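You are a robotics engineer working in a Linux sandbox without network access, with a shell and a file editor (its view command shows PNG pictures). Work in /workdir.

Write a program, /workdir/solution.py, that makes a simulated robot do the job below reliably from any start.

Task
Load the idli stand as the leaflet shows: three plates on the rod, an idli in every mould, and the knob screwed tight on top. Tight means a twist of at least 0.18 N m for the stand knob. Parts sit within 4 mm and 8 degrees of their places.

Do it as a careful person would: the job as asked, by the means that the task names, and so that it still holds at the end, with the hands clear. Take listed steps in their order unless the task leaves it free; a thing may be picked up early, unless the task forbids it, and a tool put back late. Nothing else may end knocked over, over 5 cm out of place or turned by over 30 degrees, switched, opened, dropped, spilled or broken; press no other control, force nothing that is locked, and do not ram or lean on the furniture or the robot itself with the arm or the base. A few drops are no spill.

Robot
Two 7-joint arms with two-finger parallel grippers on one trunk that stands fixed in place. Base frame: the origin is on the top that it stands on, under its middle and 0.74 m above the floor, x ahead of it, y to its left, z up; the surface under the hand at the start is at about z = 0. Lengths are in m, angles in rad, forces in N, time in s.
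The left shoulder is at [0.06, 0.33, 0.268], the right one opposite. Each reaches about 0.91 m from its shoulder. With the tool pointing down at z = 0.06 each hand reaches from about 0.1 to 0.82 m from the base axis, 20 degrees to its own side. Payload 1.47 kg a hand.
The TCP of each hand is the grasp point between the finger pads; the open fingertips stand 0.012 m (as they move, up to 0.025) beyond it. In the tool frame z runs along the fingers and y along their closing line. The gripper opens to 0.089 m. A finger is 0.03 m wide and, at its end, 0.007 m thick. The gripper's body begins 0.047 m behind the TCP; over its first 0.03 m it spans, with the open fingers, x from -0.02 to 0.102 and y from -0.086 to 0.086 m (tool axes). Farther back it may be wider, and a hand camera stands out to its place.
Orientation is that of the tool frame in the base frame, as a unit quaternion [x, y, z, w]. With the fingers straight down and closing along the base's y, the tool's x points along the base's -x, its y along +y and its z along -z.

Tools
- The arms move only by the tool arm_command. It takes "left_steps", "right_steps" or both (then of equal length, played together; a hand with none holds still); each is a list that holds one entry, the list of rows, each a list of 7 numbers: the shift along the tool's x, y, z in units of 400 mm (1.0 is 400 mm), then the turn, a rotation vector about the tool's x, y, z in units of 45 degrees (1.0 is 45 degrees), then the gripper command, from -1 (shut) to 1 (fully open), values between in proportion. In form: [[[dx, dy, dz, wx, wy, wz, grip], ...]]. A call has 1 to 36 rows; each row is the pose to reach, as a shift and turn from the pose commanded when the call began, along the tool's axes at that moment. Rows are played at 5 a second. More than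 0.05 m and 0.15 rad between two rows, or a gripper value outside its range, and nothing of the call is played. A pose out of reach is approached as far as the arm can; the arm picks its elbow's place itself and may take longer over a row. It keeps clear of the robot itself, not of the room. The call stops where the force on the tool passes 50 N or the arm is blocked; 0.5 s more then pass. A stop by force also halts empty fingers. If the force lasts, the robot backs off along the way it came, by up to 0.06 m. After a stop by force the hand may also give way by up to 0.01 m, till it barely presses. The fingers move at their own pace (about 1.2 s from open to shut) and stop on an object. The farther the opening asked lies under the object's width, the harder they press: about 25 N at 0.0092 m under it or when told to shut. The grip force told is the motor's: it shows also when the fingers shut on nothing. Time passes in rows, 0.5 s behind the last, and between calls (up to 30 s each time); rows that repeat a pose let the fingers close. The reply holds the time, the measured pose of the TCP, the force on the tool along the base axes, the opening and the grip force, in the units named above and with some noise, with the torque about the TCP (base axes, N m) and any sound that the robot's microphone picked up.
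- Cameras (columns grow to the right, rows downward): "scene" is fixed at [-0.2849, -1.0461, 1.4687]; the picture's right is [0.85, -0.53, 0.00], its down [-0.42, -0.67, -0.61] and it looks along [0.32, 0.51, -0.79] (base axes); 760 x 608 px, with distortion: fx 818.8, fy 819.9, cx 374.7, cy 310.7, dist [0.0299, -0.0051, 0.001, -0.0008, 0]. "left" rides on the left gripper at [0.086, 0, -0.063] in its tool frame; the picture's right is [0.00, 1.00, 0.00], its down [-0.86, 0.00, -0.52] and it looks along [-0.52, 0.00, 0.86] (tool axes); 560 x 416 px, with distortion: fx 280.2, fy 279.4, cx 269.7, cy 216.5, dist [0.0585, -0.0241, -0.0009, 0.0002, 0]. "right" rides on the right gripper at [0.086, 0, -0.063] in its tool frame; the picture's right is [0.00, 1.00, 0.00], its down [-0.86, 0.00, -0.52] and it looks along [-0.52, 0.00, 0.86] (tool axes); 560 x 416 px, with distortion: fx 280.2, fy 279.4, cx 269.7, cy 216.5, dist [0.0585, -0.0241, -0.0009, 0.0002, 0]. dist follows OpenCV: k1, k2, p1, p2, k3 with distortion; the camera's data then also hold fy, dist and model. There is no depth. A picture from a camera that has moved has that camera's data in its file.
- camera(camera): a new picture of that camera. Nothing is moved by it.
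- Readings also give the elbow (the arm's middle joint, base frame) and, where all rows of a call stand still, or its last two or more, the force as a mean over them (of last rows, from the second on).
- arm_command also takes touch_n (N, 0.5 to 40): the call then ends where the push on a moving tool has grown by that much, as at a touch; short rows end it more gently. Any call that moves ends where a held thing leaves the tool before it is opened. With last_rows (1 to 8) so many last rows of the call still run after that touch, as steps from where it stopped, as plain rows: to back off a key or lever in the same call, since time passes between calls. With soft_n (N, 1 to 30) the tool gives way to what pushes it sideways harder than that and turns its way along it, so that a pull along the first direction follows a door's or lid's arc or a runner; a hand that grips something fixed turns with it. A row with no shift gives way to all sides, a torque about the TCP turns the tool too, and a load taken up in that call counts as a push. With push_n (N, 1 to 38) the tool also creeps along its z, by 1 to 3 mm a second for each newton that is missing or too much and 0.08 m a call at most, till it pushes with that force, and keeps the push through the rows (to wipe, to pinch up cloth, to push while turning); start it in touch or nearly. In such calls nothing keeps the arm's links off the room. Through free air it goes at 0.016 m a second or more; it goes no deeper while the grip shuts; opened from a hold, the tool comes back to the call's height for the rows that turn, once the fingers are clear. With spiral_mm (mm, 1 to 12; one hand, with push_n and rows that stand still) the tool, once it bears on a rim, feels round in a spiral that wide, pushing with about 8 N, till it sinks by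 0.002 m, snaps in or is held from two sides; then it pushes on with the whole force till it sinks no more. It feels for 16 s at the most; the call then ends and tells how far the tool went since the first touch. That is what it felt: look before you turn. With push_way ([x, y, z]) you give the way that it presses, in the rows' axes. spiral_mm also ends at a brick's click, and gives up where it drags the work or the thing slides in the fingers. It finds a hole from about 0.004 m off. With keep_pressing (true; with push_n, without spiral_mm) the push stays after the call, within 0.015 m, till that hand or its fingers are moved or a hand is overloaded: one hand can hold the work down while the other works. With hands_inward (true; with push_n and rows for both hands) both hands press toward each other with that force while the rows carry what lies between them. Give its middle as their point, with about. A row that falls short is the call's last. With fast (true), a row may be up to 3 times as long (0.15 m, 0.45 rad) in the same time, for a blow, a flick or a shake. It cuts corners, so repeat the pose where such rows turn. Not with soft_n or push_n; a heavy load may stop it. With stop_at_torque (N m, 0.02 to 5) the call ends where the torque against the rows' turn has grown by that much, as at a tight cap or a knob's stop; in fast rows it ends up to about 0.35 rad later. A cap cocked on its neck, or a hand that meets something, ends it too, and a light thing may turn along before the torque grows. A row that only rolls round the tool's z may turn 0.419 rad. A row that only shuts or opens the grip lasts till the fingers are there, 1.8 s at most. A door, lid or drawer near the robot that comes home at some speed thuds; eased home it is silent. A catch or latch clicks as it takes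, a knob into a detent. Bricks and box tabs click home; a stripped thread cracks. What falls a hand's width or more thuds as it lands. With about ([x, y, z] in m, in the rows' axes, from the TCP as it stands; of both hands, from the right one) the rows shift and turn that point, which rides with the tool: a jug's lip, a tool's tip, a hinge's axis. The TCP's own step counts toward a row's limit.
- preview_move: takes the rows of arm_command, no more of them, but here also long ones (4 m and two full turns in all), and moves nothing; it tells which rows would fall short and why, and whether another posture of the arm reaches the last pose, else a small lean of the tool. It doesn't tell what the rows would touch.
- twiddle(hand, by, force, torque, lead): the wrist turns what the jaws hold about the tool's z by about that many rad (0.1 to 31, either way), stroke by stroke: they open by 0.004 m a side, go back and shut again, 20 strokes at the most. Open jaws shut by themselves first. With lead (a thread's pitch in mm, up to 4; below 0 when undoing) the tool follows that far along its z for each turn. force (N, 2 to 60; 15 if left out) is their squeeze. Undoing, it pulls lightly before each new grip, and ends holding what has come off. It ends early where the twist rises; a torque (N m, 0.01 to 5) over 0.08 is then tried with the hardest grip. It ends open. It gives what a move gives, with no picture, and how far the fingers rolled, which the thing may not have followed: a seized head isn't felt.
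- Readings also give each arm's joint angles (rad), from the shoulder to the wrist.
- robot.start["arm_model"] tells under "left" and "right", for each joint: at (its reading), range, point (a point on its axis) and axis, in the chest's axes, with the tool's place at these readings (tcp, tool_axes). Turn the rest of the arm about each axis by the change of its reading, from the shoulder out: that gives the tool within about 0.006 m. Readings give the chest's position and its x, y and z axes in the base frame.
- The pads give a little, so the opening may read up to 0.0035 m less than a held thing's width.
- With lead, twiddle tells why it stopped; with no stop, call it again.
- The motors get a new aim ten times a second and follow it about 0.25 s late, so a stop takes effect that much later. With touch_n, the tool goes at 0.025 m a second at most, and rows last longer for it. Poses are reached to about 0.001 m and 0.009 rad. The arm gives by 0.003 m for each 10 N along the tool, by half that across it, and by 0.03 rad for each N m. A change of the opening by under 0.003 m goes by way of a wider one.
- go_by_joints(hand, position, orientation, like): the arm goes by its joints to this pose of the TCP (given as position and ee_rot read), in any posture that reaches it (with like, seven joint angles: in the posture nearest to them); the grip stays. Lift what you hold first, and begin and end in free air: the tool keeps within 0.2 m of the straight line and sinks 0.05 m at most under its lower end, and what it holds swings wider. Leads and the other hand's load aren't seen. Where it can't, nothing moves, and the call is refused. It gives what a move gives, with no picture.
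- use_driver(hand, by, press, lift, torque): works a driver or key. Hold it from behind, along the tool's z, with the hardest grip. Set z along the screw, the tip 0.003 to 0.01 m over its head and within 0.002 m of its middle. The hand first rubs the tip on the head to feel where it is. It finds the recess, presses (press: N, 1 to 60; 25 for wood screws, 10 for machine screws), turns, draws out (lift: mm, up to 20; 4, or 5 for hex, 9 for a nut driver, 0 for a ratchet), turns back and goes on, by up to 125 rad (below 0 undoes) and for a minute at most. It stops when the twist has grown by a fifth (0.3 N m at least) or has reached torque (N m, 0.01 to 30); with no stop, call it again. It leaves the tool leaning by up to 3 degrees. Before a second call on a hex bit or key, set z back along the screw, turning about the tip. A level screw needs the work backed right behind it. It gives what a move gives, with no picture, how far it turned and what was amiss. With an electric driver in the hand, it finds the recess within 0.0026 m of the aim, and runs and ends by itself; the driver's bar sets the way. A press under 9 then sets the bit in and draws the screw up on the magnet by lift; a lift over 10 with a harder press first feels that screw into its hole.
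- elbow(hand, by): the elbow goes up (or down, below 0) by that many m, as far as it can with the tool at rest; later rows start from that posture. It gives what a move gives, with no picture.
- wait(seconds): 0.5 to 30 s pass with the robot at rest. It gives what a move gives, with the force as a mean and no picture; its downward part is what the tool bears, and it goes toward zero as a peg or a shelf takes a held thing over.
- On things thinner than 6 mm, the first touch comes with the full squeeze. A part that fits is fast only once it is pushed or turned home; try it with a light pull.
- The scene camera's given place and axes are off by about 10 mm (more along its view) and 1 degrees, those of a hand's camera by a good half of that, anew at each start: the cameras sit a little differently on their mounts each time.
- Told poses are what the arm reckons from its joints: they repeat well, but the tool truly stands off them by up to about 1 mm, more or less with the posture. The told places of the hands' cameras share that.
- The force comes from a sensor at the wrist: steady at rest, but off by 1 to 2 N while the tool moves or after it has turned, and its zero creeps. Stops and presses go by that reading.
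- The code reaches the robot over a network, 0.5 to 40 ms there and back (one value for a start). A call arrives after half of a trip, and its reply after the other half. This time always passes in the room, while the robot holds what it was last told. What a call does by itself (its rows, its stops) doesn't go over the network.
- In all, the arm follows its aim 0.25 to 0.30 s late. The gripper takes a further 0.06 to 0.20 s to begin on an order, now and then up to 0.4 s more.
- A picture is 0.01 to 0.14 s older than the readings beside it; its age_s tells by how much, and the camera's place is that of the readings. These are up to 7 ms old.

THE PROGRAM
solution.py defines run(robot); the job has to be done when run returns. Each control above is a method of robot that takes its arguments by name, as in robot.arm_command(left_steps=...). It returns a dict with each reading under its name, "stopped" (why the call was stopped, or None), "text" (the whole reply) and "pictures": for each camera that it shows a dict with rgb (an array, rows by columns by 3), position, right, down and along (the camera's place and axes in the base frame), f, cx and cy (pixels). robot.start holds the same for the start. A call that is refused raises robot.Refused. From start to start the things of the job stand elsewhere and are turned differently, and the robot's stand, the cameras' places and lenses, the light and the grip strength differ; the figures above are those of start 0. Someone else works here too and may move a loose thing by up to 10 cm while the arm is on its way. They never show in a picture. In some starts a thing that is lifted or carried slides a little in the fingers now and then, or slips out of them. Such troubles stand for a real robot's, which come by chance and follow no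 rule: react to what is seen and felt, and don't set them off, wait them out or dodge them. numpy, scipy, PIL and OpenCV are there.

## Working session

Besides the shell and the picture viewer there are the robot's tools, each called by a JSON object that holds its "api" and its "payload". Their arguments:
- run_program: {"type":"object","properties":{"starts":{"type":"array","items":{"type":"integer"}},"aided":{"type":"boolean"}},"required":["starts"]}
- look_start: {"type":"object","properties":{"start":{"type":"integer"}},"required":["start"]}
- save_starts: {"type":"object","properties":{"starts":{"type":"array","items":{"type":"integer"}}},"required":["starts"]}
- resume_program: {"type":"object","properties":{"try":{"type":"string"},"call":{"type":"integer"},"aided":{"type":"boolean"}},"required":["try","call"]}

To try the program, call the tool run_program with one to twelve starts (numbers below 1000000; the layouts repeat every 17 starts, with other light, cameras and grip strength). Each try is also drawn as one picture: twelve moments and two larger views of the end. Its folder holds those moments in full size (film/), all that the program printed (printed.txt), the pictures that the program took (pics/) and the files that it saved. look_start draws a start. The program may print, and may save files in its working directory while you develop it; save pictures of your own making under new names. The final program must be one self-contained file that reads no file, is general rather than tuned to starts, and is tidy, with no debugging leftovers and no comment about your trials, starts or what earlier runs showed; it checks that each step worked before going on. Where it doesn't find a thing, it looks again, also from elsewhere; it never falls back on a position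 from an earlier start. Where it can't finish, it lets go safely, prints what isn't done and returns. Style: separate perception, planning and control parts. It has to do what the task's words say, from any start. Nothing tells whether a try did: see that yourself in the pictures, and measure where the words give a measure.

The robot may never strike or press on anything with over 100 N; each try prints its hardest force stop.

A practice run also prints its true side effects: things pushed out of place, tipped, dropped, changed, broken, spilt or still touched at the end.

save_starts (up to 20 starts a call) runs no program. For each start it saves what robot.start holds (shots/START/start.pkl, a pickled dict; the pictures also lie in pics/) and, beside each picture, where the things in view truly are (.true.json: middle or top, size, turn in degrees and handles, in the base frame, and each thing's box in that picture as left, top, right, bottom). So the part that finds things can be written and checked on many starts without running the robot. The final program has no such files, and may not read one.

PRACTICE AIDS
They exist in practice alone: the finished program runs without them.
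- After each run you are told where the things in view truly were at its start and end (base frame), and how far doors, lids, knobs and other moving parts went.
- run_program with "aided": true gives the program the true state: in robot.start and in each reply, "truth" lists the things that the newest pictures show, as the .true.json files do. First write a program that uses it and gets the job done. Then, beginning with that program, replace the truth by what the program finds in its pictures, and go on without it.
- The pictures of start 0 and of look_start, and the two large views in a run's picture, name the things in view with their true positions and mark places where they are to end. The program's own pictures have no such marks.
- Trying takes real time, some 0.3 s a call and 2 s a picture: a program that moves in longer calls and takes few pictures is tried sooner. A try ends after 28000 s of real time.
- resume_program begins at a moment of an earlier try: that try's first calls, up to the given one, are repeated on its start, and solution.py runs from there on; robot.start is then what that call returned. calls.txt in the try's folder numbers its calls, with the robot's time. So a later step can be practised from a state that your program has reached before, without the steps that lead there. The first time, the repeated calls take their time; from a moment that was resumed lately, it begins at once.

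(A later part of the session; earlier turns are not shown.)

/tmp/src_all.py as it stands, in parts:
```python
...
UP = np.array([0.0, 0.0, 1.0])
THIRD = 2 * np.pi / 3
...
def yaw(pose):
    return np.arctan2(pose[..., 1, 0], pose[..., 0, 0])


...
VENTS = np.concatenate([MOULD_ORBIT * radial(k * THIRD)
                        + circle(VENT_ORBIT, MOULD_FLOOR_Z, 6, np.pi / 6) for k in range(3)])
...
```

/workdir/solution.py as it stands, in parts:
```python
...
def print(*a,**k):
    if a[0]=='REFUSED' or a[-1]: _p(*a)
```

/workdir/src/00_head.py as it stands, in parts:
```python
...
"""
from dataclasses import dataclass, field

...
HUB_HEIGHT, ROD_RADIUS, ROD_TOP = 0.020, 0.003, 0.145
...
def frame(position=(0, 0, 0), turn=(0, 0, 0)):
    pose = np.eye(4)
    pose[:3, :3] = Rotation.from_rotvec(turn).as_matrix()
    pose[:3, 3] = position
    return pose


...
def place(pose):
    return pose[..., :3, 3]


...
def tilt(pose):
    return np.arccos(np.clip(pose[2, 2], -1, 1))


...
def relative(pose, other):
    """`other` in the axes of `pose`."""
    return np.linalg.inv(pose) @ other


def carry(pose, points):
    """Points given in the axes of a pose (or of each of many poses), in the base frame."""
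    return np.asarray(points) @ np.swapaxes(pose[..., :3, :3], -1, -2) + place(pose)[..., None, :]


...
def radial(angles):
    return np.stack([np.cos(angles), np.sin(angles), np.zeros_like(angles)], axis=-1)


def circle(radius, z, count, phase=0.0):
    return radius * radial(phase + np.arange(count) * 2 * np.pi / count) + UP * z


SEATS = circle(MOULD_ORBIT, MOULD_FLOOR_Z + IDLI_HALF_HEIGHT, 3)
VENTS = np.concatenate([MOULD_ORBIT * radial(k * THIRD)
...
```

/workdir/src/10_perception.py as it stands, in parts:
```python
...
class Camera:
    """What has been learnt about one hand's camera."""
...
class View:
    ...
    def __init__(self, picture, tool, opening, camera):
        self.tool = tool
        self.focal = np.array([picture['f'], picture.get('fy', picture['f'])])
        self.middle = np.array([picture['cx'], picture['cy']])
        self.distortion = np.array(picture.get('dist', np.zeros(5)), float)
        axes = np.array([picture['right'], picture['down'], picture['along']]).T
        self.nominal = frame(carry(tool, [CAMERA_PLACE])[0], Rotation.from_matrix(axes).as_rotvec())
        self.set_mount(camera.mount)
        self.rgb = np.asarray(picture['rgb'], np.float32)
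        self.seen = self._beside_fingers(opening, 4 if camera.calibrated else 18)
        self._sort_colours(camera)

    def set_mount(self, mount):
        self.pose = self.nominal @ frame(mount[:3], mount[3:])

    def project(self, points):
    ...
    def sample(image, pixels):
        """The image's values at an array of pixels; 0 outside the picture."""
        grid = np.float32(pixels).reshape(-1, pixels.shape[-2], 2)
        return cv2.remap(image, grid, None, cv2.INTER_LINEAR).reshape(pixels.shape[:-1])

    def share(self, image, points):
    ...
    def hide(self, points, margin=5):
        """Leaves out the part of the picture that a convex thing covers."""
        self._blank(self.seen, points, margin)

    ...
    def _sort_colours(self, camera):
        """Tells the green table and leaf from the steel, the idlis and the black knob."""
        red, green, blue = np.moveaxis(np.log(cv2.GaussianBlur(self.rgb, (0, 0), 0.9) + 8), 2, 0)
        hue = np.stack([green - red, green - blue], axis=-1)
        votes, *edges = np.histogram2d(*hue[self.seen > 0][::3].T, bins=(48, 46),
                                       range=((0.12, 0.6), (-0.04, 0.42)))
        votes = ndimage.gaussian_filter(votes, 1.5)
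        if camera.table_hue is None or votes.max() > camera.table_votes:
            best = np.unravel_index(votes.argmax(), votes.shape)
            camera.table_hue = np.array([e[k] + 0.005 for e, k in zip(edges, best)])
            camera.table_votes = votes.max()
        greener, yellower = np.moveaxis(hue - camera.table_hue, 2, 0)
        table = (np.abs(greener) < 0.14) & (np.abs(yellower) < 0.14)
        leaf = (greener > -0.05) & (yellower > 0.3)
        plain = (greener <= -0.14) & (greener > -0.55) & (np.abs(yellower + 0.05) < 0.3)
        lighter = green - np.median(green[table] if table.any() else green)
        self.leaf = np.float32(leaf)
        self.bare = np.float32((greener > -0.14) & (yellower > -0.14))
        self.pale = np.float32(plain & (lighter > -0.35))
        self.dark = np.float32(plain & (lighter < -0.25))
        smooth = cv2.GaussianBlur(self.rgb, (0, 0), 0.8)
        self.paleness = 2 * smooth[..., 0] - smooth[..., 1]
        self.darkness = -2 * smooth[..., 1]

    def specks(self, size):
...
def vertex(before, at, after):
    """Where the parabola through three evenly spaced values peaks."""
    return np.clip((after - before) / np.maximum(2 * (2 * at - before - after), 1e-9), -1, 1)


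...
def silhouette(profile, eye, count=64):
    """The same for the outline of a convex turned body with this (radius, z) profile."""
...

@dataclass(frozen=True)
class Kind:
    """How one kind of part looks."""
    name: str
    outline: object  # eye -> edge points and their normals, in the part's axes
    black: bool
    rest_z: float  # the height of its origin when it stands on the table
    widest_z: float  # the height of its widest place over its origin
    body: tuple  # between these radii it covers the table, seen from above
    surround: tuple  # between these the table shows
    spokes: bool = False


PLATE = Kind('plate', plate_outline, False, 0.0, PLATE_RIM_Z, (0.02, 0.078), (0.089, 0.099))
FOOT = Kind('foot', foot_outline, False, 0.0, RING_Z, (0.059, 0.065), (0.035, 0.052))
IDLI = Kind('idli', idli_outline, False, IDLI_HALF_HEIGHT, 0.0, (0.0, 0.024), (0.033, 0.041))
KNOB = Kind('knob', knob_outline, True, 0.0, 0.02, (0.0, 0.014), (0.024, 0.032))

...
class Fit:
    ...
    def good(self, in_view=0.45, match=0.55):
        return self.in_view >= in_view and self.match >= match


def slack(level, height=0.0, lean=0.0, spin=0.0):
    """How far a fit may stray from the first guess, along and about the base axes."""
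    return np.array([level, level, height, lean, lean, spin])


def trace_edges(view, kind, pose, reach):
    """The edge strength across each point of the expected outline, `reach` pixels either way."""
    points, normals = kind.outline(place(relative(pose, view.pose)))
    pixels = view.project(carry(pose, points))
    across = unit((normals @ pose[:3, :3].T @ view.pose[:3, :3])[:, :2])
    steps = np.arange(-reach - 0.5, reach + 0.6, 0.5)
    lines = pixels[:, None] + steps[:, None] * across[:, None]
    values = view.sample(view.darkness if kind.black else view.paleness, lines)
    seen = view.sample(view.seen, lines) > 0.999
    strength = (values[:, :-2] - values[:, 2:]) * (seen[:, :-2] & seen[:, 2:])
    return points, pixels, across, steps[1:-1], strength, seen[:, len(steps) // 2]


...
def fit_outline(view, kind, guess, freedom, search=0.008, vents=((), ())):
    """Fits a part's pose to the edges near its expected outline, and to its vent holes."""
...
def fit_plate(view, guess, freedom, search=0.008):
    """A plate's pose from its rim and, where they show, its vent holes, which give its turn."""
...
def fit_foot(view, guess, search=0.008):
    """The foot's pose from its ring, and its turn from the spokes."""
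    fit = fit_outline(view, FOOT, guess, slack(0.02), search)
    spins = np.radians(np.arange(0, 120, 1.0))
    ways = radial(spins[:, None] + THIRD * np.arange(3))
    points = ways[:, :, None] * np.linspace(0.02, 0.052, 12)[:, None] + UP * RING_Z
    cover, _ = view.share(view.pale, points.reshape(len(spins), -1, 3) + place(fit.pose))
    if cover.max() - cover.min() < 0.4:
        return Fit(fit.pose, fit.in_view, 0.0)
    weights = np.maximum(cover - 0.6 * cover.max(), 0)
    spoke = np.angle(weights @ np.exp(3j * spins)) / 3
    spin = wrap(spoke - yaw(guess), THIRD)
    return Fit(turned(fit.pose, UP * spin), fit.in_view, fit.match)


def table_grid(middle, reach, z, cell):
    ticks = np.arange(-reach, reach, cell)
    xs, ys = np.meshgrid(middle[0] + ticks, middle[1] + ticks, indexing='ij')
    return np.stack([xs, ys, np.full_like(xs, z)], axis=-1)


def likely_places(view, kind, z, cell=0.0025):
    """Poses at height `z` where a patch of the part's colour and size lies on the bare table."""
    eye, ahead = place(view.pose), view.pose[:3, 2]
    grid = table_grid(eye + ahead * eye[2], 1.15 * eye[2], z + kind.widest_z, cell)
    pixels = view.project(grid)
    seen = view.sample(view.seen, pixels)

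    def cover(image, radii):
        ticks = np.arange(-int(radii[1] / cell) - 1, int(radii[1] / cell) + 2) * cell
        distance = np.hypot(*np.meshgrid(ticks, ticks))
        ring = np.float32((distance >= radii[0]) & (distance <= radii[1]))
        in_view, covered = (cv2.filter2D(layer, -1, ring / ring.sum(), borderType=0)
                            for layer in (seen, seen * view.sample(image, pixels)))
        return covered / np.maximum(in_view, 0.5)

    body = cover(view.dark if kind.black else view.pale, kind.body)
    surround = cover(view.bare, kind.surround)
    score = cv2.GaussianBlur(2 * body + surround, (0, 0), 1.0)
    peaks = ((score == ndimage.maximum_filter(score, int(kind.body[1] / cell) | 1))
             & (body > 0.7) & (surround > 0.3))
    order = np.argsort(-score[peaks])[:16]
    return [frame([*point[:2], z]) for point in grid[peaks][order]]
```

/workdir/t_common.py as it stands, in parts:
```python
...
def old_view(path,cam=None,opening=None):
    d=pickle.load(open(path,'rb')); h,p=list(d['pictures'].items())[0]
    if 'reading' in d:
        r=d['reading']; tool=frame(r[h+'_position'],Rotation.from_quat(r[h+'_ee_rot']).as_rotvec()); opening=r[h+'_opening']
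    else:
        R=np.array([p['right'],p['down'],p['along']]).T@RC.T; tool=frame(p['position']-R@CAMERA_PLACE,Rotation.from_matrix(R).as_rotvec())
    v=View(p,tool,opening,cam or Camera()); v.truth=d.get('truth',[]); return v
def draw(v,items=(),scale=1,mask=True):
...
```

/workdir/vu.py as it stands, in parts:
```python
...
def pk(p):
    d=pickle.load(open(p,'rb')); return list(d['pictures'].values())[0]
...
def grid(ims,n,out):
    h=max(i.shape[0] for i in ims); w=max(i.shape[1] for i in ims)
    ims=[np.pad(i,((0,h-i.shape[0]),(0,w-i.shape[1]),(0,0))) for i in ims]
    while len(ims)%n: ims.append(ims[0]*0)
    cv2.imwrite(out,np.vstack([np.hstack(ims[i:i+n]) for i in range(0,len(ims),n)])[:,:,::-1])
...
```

View /workdir/v/a.png

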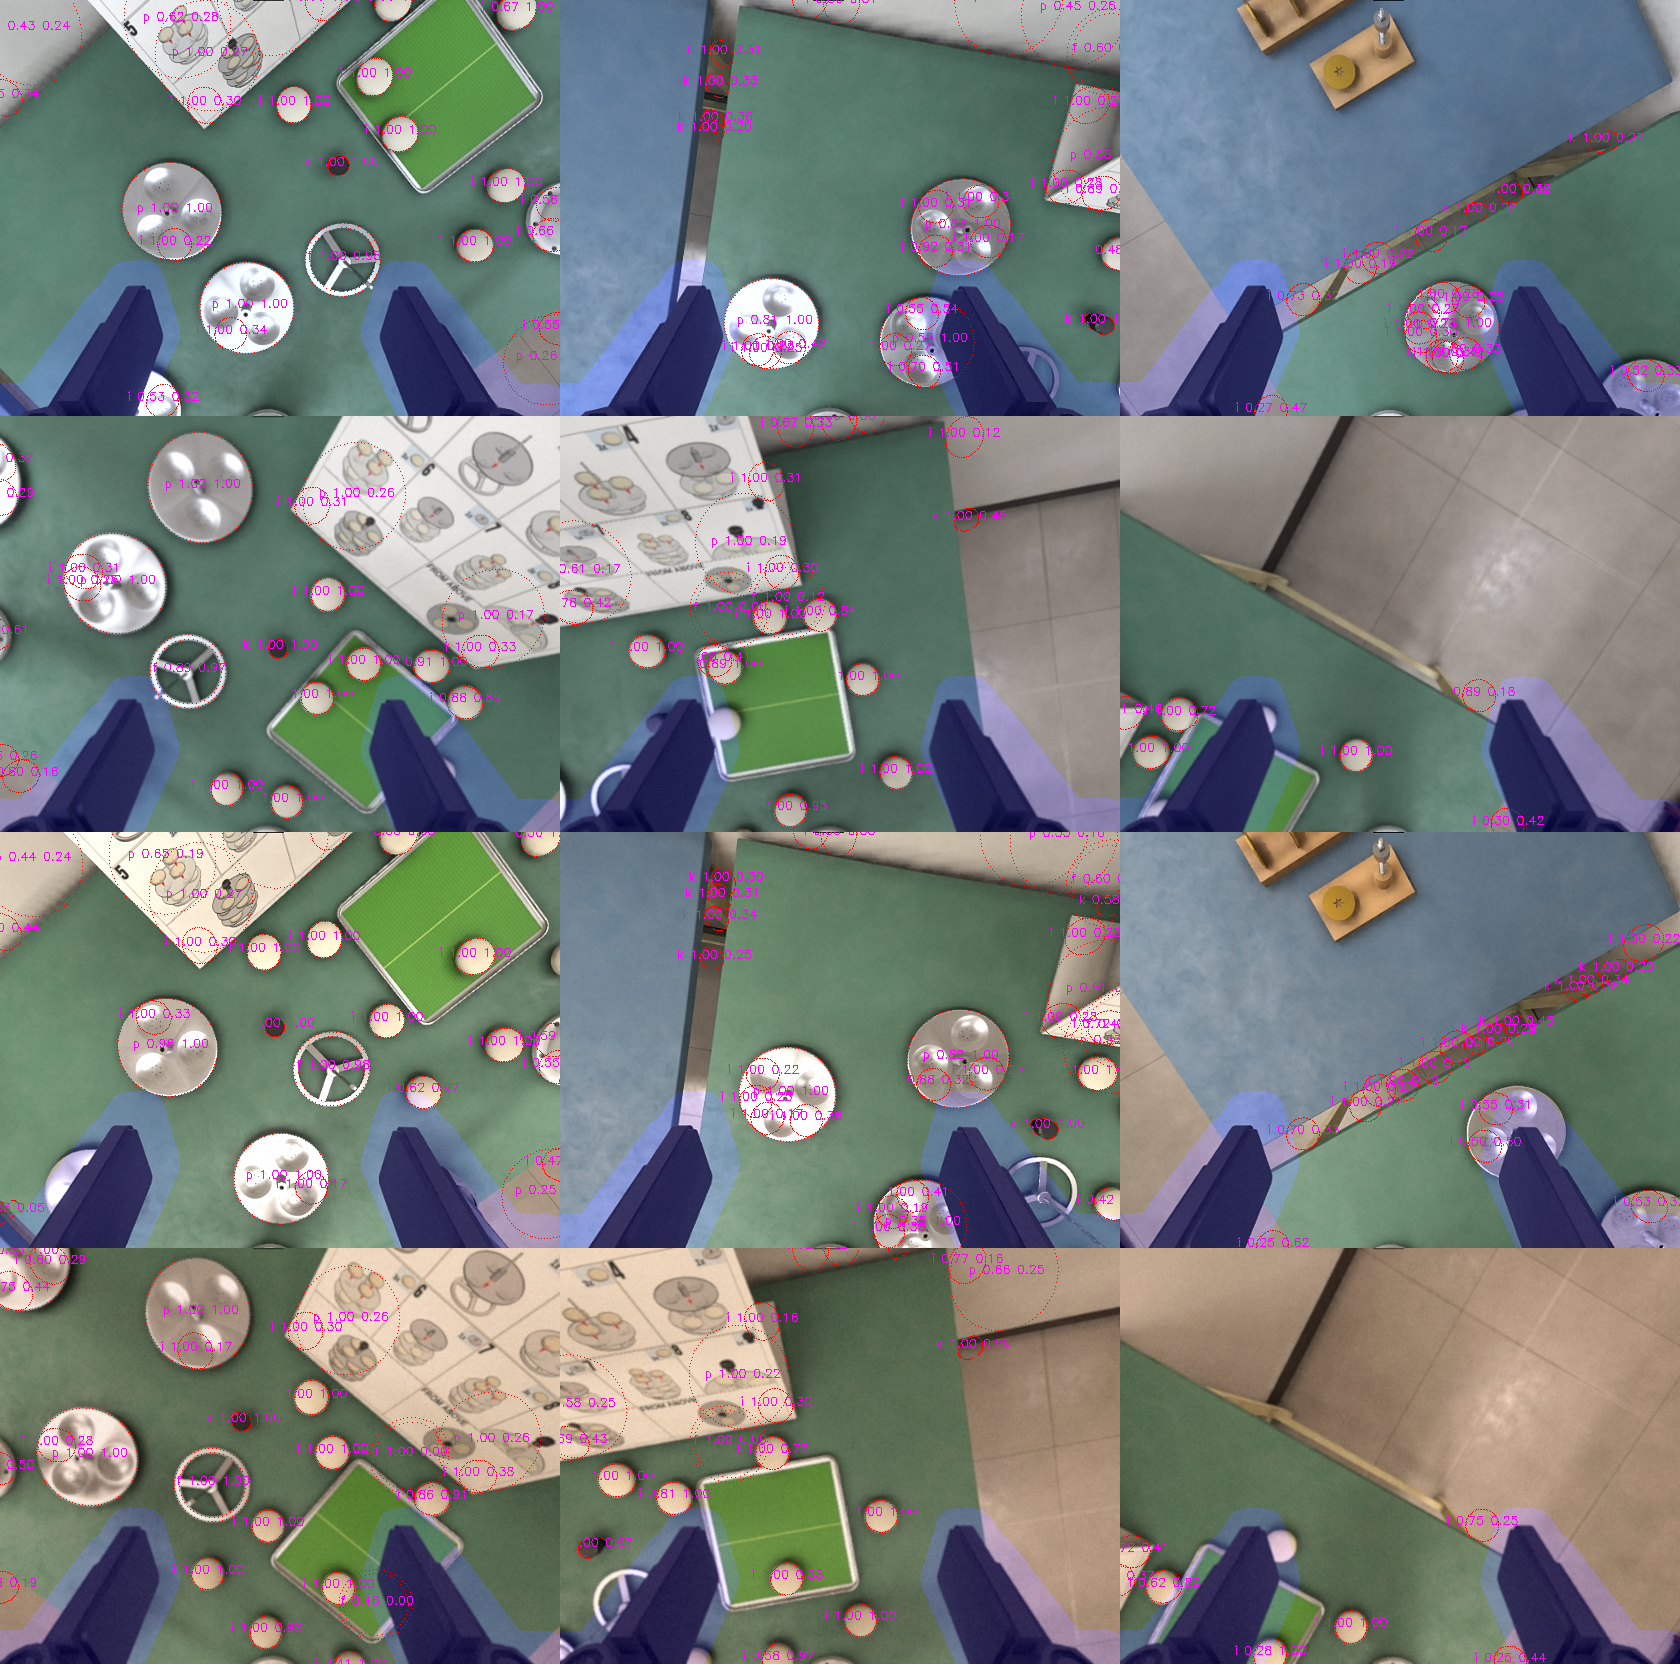

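```bash
cd /workdir && python3 - <<'E'
p='src/10_perception.py'; s=open(p).read()
old=s[s.index("        votes, *edges = np.histogram2d"):s.index("        votes = ndimage.gaussian_filter(votes")]
new='''        pixels = self.project(table_grid((0.25, 0.0), 0.3, 0.0, 0.005))
        columns, rows = np.int32(pixels[self.sample(self.seen, pixels) > 0.999]).T
        votes, *edges = np.histogram2d(*hue[rows, columns].T, bins=100, range=[(-0.3, 0.7)] * 2)
'''
s=s.replace(old,new)
s=s.replace("    spokes: bool = False\n","")
s+='''def solve_mount(sightings):
    """The camera's mount from the vent holes of one level plate in several views.

    Gives the mount and the worst view's usual miss in pixels.
    """
    first = sightings[0][1].pose
    height = place(first)[2]
    spread = np.array([0.005] * 3 + [0.02] * 3)

    def misses(values):
        plate = frame([*values[6:8], height], UP * values[8])
        for view, fit in sightings:
            view.set_mount(values[:6])
            same_mould = frame(turn=UP * THIRD * np.round((yaw(fit.pose) - yaw(first)) / THIRD))
            yield view.project(carry(plate @ same_mould, VENTS[fit.vents[0]])) - fit.vents[1]

    def residuals(values):
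        return np.r_[np.concatenate(list(misses(values))).ravel(), values[:6] / spread]

    start = np.r_[np.zeros(6), place(first)[:2], yaw(first)]
    values = least_squares(residuals, start, loss='soft_l1', x_scale=0.001).x
    return values[:6], max(np.median(np.linalg.norm(m, axis=1)) for m in misses(values))


'''
open(p,'w').write(s)
E
cat > t2.py <<'E'
from t_common import *
R='runs/003_start0/'; cam=Camera(); old_view(R+'f0.pkl',cam); S=[]
for i in range(11):
    v=old_view(R+f'p{i}.pkl',cam); f=fit_plate(v,frame([.335,.436,0]),slack(.02,.01,.03),0.02); print(i,f.in_view.round(2),f.match.round(2),len(f.vents[0]),end='; ')
    f.pose[2,3]=0
    if len(f.vents[0])>=10: S.append((v,f))
m,e=solve_mount(S); print('\n',m[:3]*1000,np.degrees(m[3:]),e); cam.mount=m; cam.calibrated=True; np.save('/tmp/mL.npy',m)
ims=[]
for i in range(11):
    v=old_view(R+f'p{i}.pkl',cam); g=frame([.335,.436,0]); f=fit_plate(v,g,slack(.02)); r=fit_outline(v,PLATE,g,slack(.02)); z=fit_outline(v,PLATE,g,slack(.02,.02)); a=fit_plate(v,g,slack(.02,.02,.2))
    print('p',i,(place(v.pose)-place(g)),place(f.pose)[:2]*1000,np.degrees(yaw(f.pose)).round(1),'rim',place(r.pose)[:2]*1000,'z',place(z.pose)*1000,'6dof',place(a.pose)*1000,np.degrees(tilt(a.pose)).round(2))
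for i in range(8):
    v=old_view(R+f'f{i}.pkl',cam); g=frame([.268,-.02,0]); f=fit_foot(v,g); z=fit_outline(v,FOOT,g,slack(.02,.02))
    print('f',i,list(pickle.load(open(R+f'f{i}.pkl','rb'))['pictures']),(place(v.pose)-place(g)),place(f.pose)[:2]*1000,np.degrees(yaw(f.pose)).round(1),f.in_view.round(2),f.match.round(2),place(z.pose)*1000)
    im=draw(v,[(FOOT,f.pose)],3,False); c=(v.project(place(f.pose))*3).astype(int); ims.append(im[max(0,c[1]-230):c[1]+230,max(0,c[0]-260):c[0]+260])
for i in range(4):
    v=old_view(R+f'k{i}.pkl',cam); g=frame([.426,-.087,0]); f=fit_outline(v,KNOB,g,slack(.02)); z=fit_outline(v,KNOB,g,slack(.02,.02))
    print('k',i,list(pickle.load(open(R+f'k{i}.pkl','rb'))['pictures']),(place(v.pose)-place(g)),place(f.pose)[:2]*1000,f.in_view.round(2),f.match.round(2),place(z.pose)*1000)
grid(ims[:6],3,'v/a.png')
E
python3 t2.py
```

```text
0 1.0 1.0 18; 1 0.82 1.0 18; 2 1.0 0.92 18; 3 1.0 0.86 18; 4 1.0 1.0 18; 5 1.0 1.0 18; 6 1.0 0.97 18; 7 1.0 1.0 18; 8 1.0 1.0 18; 9 1.0 1.0 16; 10 1.0 0.95 12; 
 [ 0.17 -2.22  0.5 ] [-0.31  0.16  0.09] 0.48144298332699725
p 0 [-0.06 -0.08  0.19] [332.16 439.55] -45.1 rim [332.04 439.45] z [331.98 439.38   0.51] 6dof [332.03 439.37   0.58] 0.15
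p 1 [-0.    0.    0.18] [332.31 439.83] -45.1 rim [332.31 439.87] z [332.3  439.87   0.25] 6dof [332.31 439.8    0.18] 0.11
p 2 [ 0.04 -0.07  0.16] [332.59 439.48] -45.1 rim [332.59 439.39] z [332.63 439.36  -0.72] 6dof [332.63 439.42   0.02] 0.89
p 3 [0.09 0.   0.16] [332.58 439.51] -45.1 rim [332.72 439.48] z [332.71 439.47   0.03] 6dof [332.66 439.52   0.3 ] 0.43
p 4 [-0.    0.    0.22] [332.02 439.67] -45.1 rim [332.01 439.62] z [332.   439.62   0.76] 6dof [332.03 439.7    0.65] 0.24
p 5 [0.   0.   0.42] [332.22 439.36] -45.1 rim [332.14 439.38] z [332.22 439.34   2.62] 6dof [332.22 439.34   2.33] 0.36
p 6 [0.03 0.09 0.16] [332.48 439.78] -45.1 rim [332.61 439.87] z [332.61 439.85   0.31] 6dof [332.53 439.92   0.44] 0.62
p 7 [-0.07  0.07  0.16] [332.41 439.62] -45.1 rim [332.32 439.71] z [332.31 439.75   0.47] 6dof [332.32 439.71   0.4 ] 0.05
p 8 [-0.05  0.05  0.26] [332.09 439.5 ] -45.1 rim [331.96 439.59] z [331.87 439.68   1.25] 6dof [331.92 439.66   1.11] 0.04
p 9 [0.16 0.   0.16] [333.09 439.89] -44.9 rim [333.2  439.88] z [332.81 439.94  -0.79] 6dof [333.13 439.9   -0.25] 0.32
p 10 [0.25 0.   0.12] [333.15 439.66] -45.1 rim [333.35 439.81] z [331.99 439.7   -0.92] 6dof [332.08 439.68  -0.74] 0.12
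f 0 ['left'] [0.11 0.   0.27] [268.06 -20.12] -0.3 1.0 0.96 [267.86 -20.16  -0.8 ]
f 1 ['left'] [0.  0.  0.3] [268.42 -19.95] -0.1 1.0 0.97 [268.42 -19.97  -0.61]
f 2 ['left'] [0.04 0.1  0.27] [268.39 -20.5 ] -1.8 1.0 0.96 [268.33 -20.66  -0.66]
f 3 ['left'] [ 0.04 -0.1   0.27] [268.15 -19.91] 2.4 1.0 0.96 [268.12 -19.76  -0.54]
f 4 ['left'] [-0.06 -0.09  0.27] [268.19 -19.85] -0.1 1.0 0.96 [268.3  -19.72  -0.64]
f 5 ['left'] [-0.1  -0.    0.27] [268.33 -19.88] -0.3 1.0 0.96 [268.52 -19.9   -0.74]
f 6 ['left'] [-0.  -0.   0.3] [268.32 -19.84] -0.3 1.0 0.98 [268.34 -19.86  -0.53]
f 7 ['left'] [0.06 0.17 0.21] [268.44 -20.37] -0.2 1.0 0.98 [268.31 -20.7   -0.55]
k 0 ['left'] [0.03 0.1  0.19] [426.76 -87.06] 1.0 0.89 [426.09 -88.92  -3.15]
k 1 ['left'] [0.   0.16 0.11] [426.44 -87.43] 1.0 0.75 [426.19 -90.53  -2.23]
k 2 ['left'] [0.03 0.1  0.19] [426.85 -86.72] 1.0 0.91 [426.12 -88.75  -3.33]
k 3 ['left'] [0.   0.   0.18] [426.85 -86.86] 1.0 0.92 [426.83 -86.87  -1.96]
```

View /workdir/v/a.png

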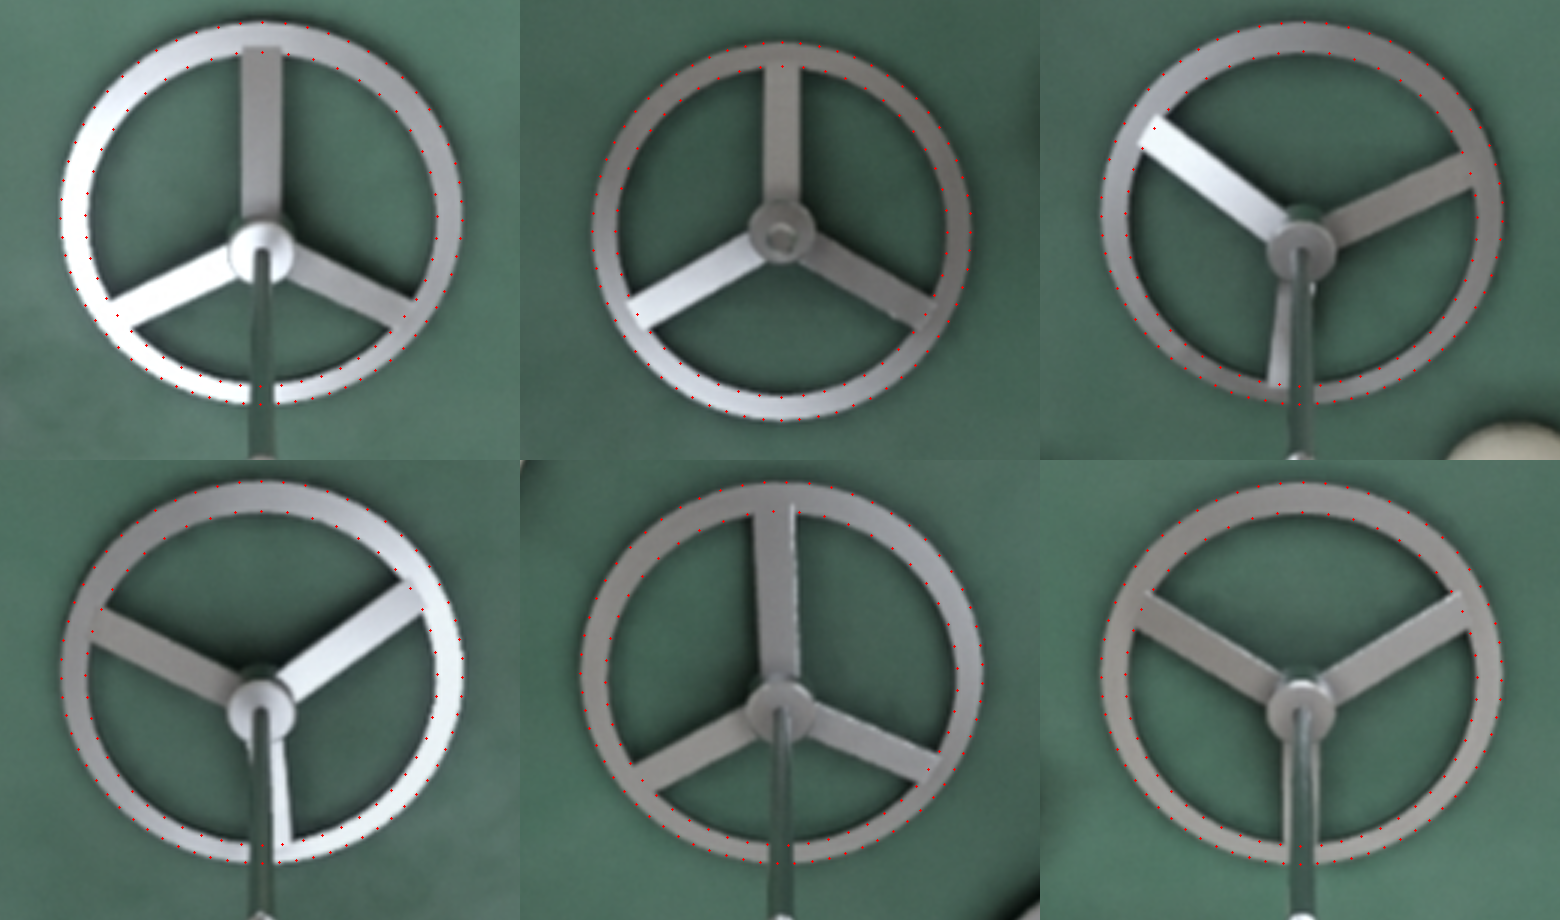

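```bash
cd /workdir && python3 - <<'E'
p='src/10_perception.py'; s=open(p).read()
s=s.replace("""    fit = fit_outline(view, FOOT, guess, slack(0.02), search)
""","""    fit = fit_outline(view, FOOT, guess, slack(0.02), search)
    view.hide(carry(fit.pose, ROD_HULL), 2)
""")
open(p,'w').write(s)
p='src/00_head.py'; s=open(p).read()
s=s.replace("SEATS = circle","ROD_HULL = np.r_[circle(ROD_RADIUS, HUB_HEIGHT, 8), circle(ROD_RADIUS, ROD_TOP, 8)]\nSEATS = circle")
open(p,'w').write(s)
E
cat > t3.py <<'E'
from t_common import *
R='runs/003_start0/'; cam=Camera(np.load('/tmp/mL.npy'),calibrated=True); 
V=[old_view(f,cam) for f in [R+f'f{i}.pkl' for i in range(8)]+[R+f'k{i}.pkl' for i in range(4)]+[R+f'm{i}.pkl' for i in range(4)]]
I=[(0.222,-0.345,.0165),(0.121,-0.448,.0125),(0.402,-0.497,.0125),(0.282,-0.486,.0125),(0.268,-0.246,.0165),(0.358,-0.252,.0165),(0.396,-0.368,.0165),(0.112,-0.091,.0125)]
def edges(v,kind,pose):
    points,pixels,across,steps,strength,seen=trace_edges(v,kind,pose,3); rows=np.arange(len(points)); pk=strength[:,1:-1].argmax(1)+1
    b,a,c=(strength[rows,pk+k] for k in (-1,0,1)); return pixels+across*(steps[pk]+.5*vertex(b,a,c))[:,None],across,seen&(a>4)
def shapefit(kind,places,prof,x0):
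    O=[]
    for j,c in enumerate(places):
        for v in V:
            if np.linalg.norm(place(v.pose)-c)>0.36: continue
            f=fit_outline(v,kind,frame(c),slack(.01))
            if f.good(.9,.6): O.append((j,v,*edges(v,kind,f.pose)))
    n=len(x0)
    def res(x):
        r=[]
        for j,v,e,a,ok in O:
            c=np.array(places[j])+[*x[n+2*j:n+2+2*j]/1000,0]; p,_=silhouette(prof(x[:n]),place(v.pose)-c); r.append(((v.project(p+c)-e)*a).sum(1)[ok])
        return np.r_[np.concatenate(r),x[n:]*.01]
    s=least_squares(res,np.r_[x0,np.zeros(2*len(places))],loss='cauchy',f_scale=.5,diff_step=None); print(len(O),s.x,np.median(np.abs(s.fun)),np.percentile(np.abs(s.fun),90),np.median(np.abs(res(np.r_[x0,s.x[n:]]))))
arc=radial(np.linspace(-np.pi/2,np.pi/2,61))[:,:2]
shapefit(IDLI,I,lambda x:np.sign(arc)*np.abs(arc)**np.where(arc[:,1:]>0,x[0],x[1])*x[2:4]/1000+[0,x[4]/1000],[.8,.8,28,12.5,0])
shapefit(IDLI,I,lambda x:np.sign(arc)*np.abs(arc)**x[0]*[x[1]/1000,.0125],[.8,28])
shapefit(KNOB,[(.4265,-.087,0)],lambda x:np.array([(x[0],0),(x[1],x[2]),(x[1],x[3]),(x[4],30)])/1000,[10,16,14,27,13])
E
python3 t3.py; python3 -c "
from vu import *
R='runs/005_start0/'
n=['iat00','iheld00','iheld20','iheld22','kat','kheld']
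grid([cv2.resize((255*(pk(R+x+'.pkl')['rgb'][190:370,170:370]/255)**.6).astype(np.uint8),None,fx=2.5,fy=2.5,interpolation=cv2.INTER_CUBIC) for x in n],3,'v/a.png')
"
```

```text
7 [ 1.23  0.25 27.83  9.7   3.82 -0.    0.   -0.   -0.    0.   -0.   -0.   -0.   -0.27  0.19  0.24  0.48  0.    0.    0.01  0.95] 0.14797574928329274 0.4179727041444209 0.29595541720900453
7 [ 0.86 28.31 -0.   -0.    0.    0.   -0.   -0.   -0.   -0.   -0.46 -0.3  -0.14 -0.53  0.    0.   -0.4   0.86] 0.19755813144772955 0.6019911775988158 0.22674362770800682
9 [ 9.7  15.72 15.33 26.69 13.05  0.12  0.07] 0.28231817283246374 0.6960667179268238 0.5089500323558809/workdir/t3.py:23: RuntimeWarning: divide by zero encountered in power
  shapefit(IDLI,I,lambda x:np.sign(arc)*np.abs(arc)**np.where(arc[:,1:]>0,x[0],x[1])*x[2:4]/1000+[0,x[4]/1000],[.8,.8,28,12.5,0])
/workdir/t3.py:23: RuntimeWarning: invalid value encountered in multiply
  shapefit(IDLI,I,lambda x:np.sign(arc)*np.abs(arc)**np.where(arc[:,1:]>0,x[0],x[1])*x[2:4]/1000+[0,x[4]/1000],[.8,.8,28,12.5,0])
```

View /workdir/v/a.png

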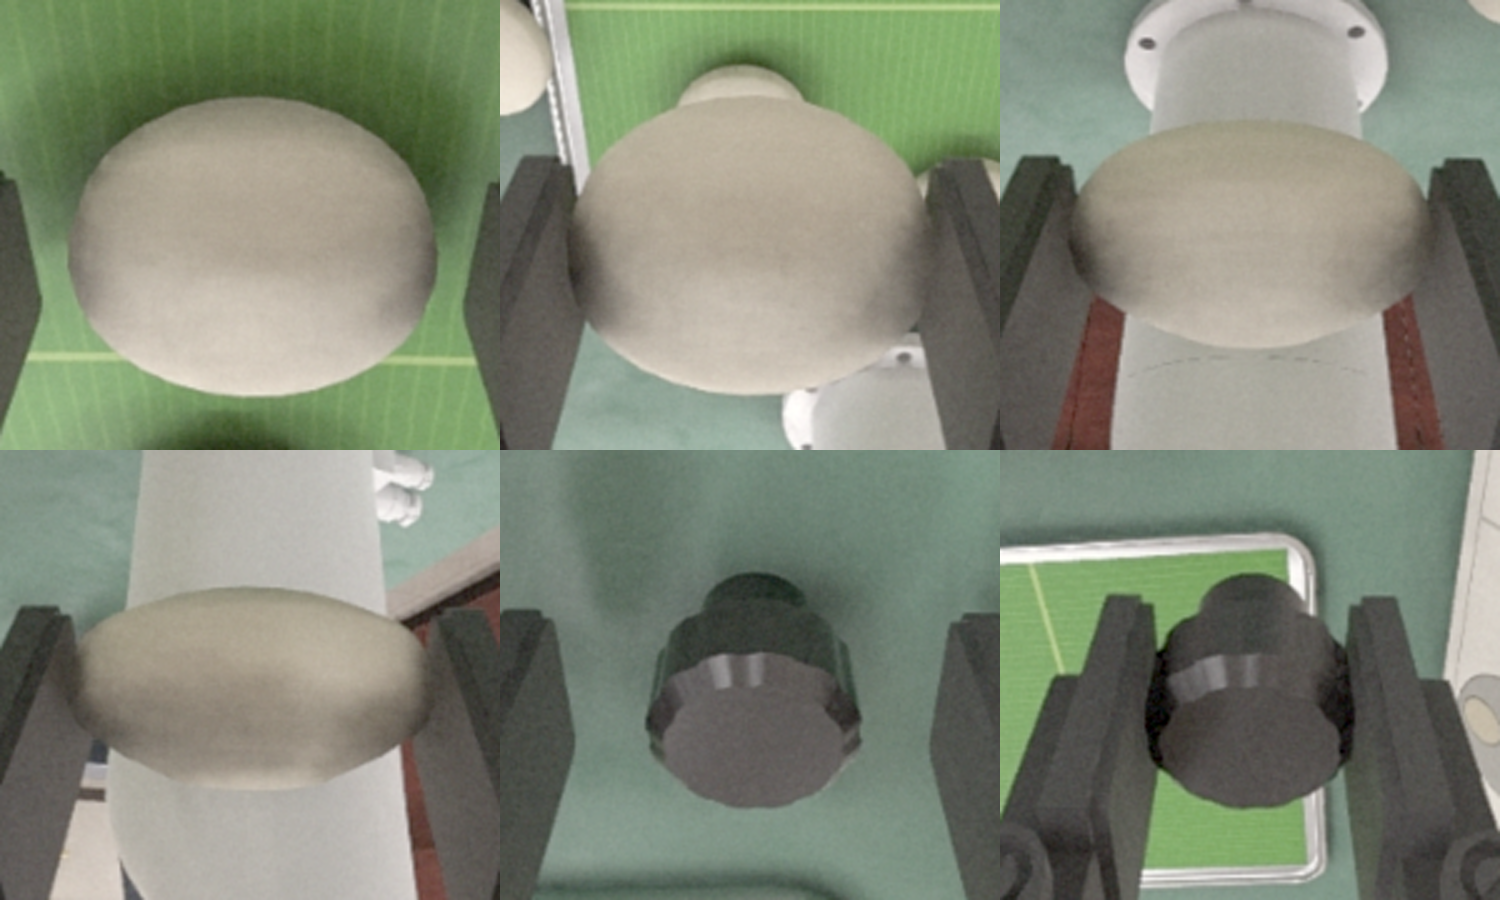

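```bash
cd /workdir && python3 - <<'E'
p='src/10_perception.py'; s=open(p).read()
s=s.replace("""        smooth = cv2.GaussianBlur(self.rgb, (0, 0), 0.8)
        self.paleness = 2 * smooth[..., 0] - smooth[..., 1]
        self.darkness = -2 * smooth[..., 1]
""","")
s=s.replace("""        self.seen = self._beside""","""        self.smooth = cv2.GaussianBlur(self.rgb, (0, 0), 0.8)
        self.seen = self._beside""")
s=s.replace("cv2.INTER_LINEAR).reshape(pixels.shape[:-1])","cv2.INTER_LINEAR)\n        return values.reshape(pixels.shape[:-1] + image.shape[2:])").replace("return cv2.remap(image, grid","values = cv2.remap(image, grid")
s=s.replace("""    values = view.sample(view.darkness if kind.black else view.paleness, lines)
    seen = view.sample(view.seen, lines) > 0.999
    strength = (values[:, :-2] - values[:, 2:]) * (seen[:, :-2] & seen[:, 2:])
""","""    colours = view.sample(view.smooth, lines)
    seen = view.sample(view.seen, lines) > 0.999
    strength = kind.contrast(colours[:, :-2] - colours[:, 2:]) * (seen[:, :-2] & seen[:, 2:])
""")
s=s.replace('''@dataclass(frozen=True)
class Kind:''','''def paler(step):
    return 2 * step[..., 0] - step[..., 1]


def darker(step):
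    return -2 * step[..., 1]


def different(step):
    return np.hypot(paler(step), 2 * np.maximum(step[..., 0] - step[..., 2], 0))


@dataclass(frozen=True)
class Kind:''')
s=s.replace("    black: bool\n","    contrast: object  # the step in colour from outside to inside -> the strength of that edge\n")
s=s.replace("_outline, False,","_outline, paler,").replace("_outline, True,","_outline, darker,").replace("view.dark if kind.black else","view.dark if kind.contrast is darker else")
s=s.replace("KNOB = Kind(","HELD_IDLI = replace(IDLI, contrast=different)\nKNOB = Kind(")
open(p,'w').write(s)
p='src/00_head.py'; s=open(p).read()
s=s.replace("dataclass, field","dataclass, field, replace")
open(p,'w').write(s)
E
cat > t3.py <<'E'
from t_common import *
R='runs/005_start0/'; cam=Camera(calibrated=True); old_view(R+'ipre00.pkl',cam,.07)
def edges(v,kind,pose):
    points,pixels,across,steps,strength,seen=trace_edges(v,kind,pose,4); rows=np.arange(len(points)); pk=strength[:,1:-1].argmax(1)+1
    b,a,c=(strength[rows,pk+k] for k in (-1,0,1)); return pixels+across*(steps[pk]+.5*vertex(b,a,c))[:,None],across,seen&(a>4)
def shapefit(O,prof,x0):
    n=len(x0)
    def res(x):
        r=[]
        for j,(v,c,e,a,ok) in enumerate(O):
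            c=c+x[n+3*j:n+3+3*j]/1000; p,_=silhouette(prof(x[:n]),place(v.pose)-c); r.append(((v.project(p+c)-e)*a).sum(1)[ok])
        return np.r_[np.concatenate(r),x[n:]*.01]
    s=least_squares(res,np.r_[x0,np.zeros(3*len(O))],loss='cauchy',f_scale=.5); print(len(O),s.x[:n],np.median(np.abs(s.fun)),np.percentile(np.abs(s.fun),90))
    return s.x
O=[]
for n in ['iat00','iat01','iat10','iat11','iat12','iat20','iat21','iat22','iheld00','iheld01','iheld10','iheld11','iheld12','iheld20','iheld22']:
    v=old_view(R+n+'.pkl',cam,.07 if 'at' in n else .056); g=frame(carry(v.tool,[[0,0,.016]])[0]); f=fit_outline(v,HELD_IDLI,g,slack(.01,.01))
    print(n,place(relative(v.tool,f.pose))*1000,place(f.pose)*1000,f.in_view.round(2),f.match.round(2)); O.append((v,place(f.pose),*edges(v,HELD_IDLI,f.pose)))
arc=radial(np.linspace(-np.pi/2,np.pi/2,60))[:,:2]
shapefit(O,lambda x:np.sign(arc)*np.abs(arc)**np.where(arc[:,1:]>0,x[0],x[1])*[28,x[2]]/1000,[.9,.9,12.5])
shapefit(O,lambda x:np.sign(arc)*np.abs(arc)**x[:2]*[28,12.5]/1000,[.9,.9])
shapefit(O,lambda x:np.sign(arc)*np.abs(arc)**x[0]*[28,12.5]/1000,[.9])
O=[]
for n in ['kat','kheld','kover']:
    v=old_view(R+n+'.pkl',cam,.06 if 'at' in n else .032); g=frame(carry(v.tool,[[0,0,.036]])[0]); f=fit_outline(v,KNOB,g,slack(.01,.01))
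    print(n,place(relative(v.tool,f.pose))*1000,place(f.pose)*1000,f.in_view.round(2),f.match.round(2)); O.append((v,place(f.pose),*edges(v,KNOB,f.pose)))
shapefit(O,lambda x:np.array([(x[0],0),(15.75,x[1]),(15.75,x[2]),(x[3],30)])/1000,[10,14,27,13])
E
python3 t3.py
```

```text
iat00 [ 3.51  0.3  16.11] [ 361.59 -252.63   15.52] 1.0 0.84
iat01 [ 1.96  0.88 13.85] [ 269.72 -247.39   14.01] 1.0 0.59
iat10 [ 4.08  0.01 15.55] [ 399.54 -368.46   15.7 ] 1.0 0.81
iat11 [ 4.09 -0.14 15.49] [ 406.11 -497.74   12.29] 1.0 0.86
iat12 [ 4.47 -0.66 17.99] [ 286.17 -486.35   12.51] 1.0 0.91
iat20 [ 6.45 -1.03 13.69] [ 229.36 -344.84   18.49] 1.0 0.27
iat21 [ 4.43 -0.52 15.22] [116.11 -91.1   12.58] 1.0 0.89
iat22 [ 2.01  0.2  16.41] [ 121.45 -451.02   12.99] 1.0 0.31
iheld00 [ 3.73  0.02 16.21] [ 361.45 -253.01  173.77] 0.62 0.92
iheld01 [ 3.18 -0.23 13.98] [ 270.87 -246.21  176.33] 0.61 0.59
iheld10 [ 4.47  0.06 15.89] [ 400.1  -368.2   174.78] 0.62 0.95
iheld11 [ 3.96  0.01 16.07] [ 405.76 -496.94  174.32] 0.62 0.9
iheld12 [ 4.18  0.05 18.67] [ 286.09 -486.08  171.82] 0.66 0.95
iheld20 [ 2.75  6.64 13.78] [ 224.68 -352.39  176.1 ] 0.64 0.29
iheld22 [ 3.13 -5.24 15.44] [ 127.03 -449.39  175.52] 0.64 0.32
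15 [ 0.49  1.01 10.95] 0.25633119827033024 1.541170367359207
15 [1.37 0.66] 0.2739436018547086 1.5870824756269017
15 [0.84] 0.3229610516732895 1.5195553017302048
kat [ 4.14  0.59 37.1 ] [425.99 -83.51  -0.73] 1.0 0.84
kheld [ 4.41  0.31 36.71] [426.29 -82.93 160.48] 0.5 0.94
kover [ 4.51  0.29 36.56] [271.63 -18.63 148.7 ] 0.5 0.91
3 [ 9.74 15.09 26.44 12.78] 0.2220167055628887 0.7762392823157509
```

```bash
cd /workdir && cat > t4.py <<'E'
from t_common import *
import t_common
R='runs/005_start0/'; cam=Camera(calibrated=True); old_view(R+'ipre00.pkl',cam,.07)
ims=[]
for pw in (.85,1.0):
  t_common.IDLI_POWER=pw
  for n in ['iat01','iat20','iat22']:
    v=old_view(R+n+'.pkl',cam,.07 if 'at' in n else .056); g=frame(carry(v.tool,[[0.004,0,.016]])[0]); f=fit_outline(v,HELD_IDLI,g,slack(.01,.01))
    print(pw,n,place(relative(v.tool,f.pose))*1000,f.match)
    ims.append(draw(v,[(IDLI,f.pose)],3,False)[600:1110,540:1080])
grid(ims,3,'v/a.png')
E
python3 t4.py
```

```text
0.85 iat01 [ 4.17 -0.06 12.18] 0.578125
0.85 iat20 [ 4.14  0.25 18.18] 0.71875
0.85 iat22 [ 3.66  0.09 17.45] 0.65625
1.0 iat01 [ 4.64 -0.14 12.38] 0.734375
1.0 iat20 [ 6.11  0.56 16.21] 0.609375
1.0 iat22 [ 4.97  0.25 16.77] 0.671875
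```

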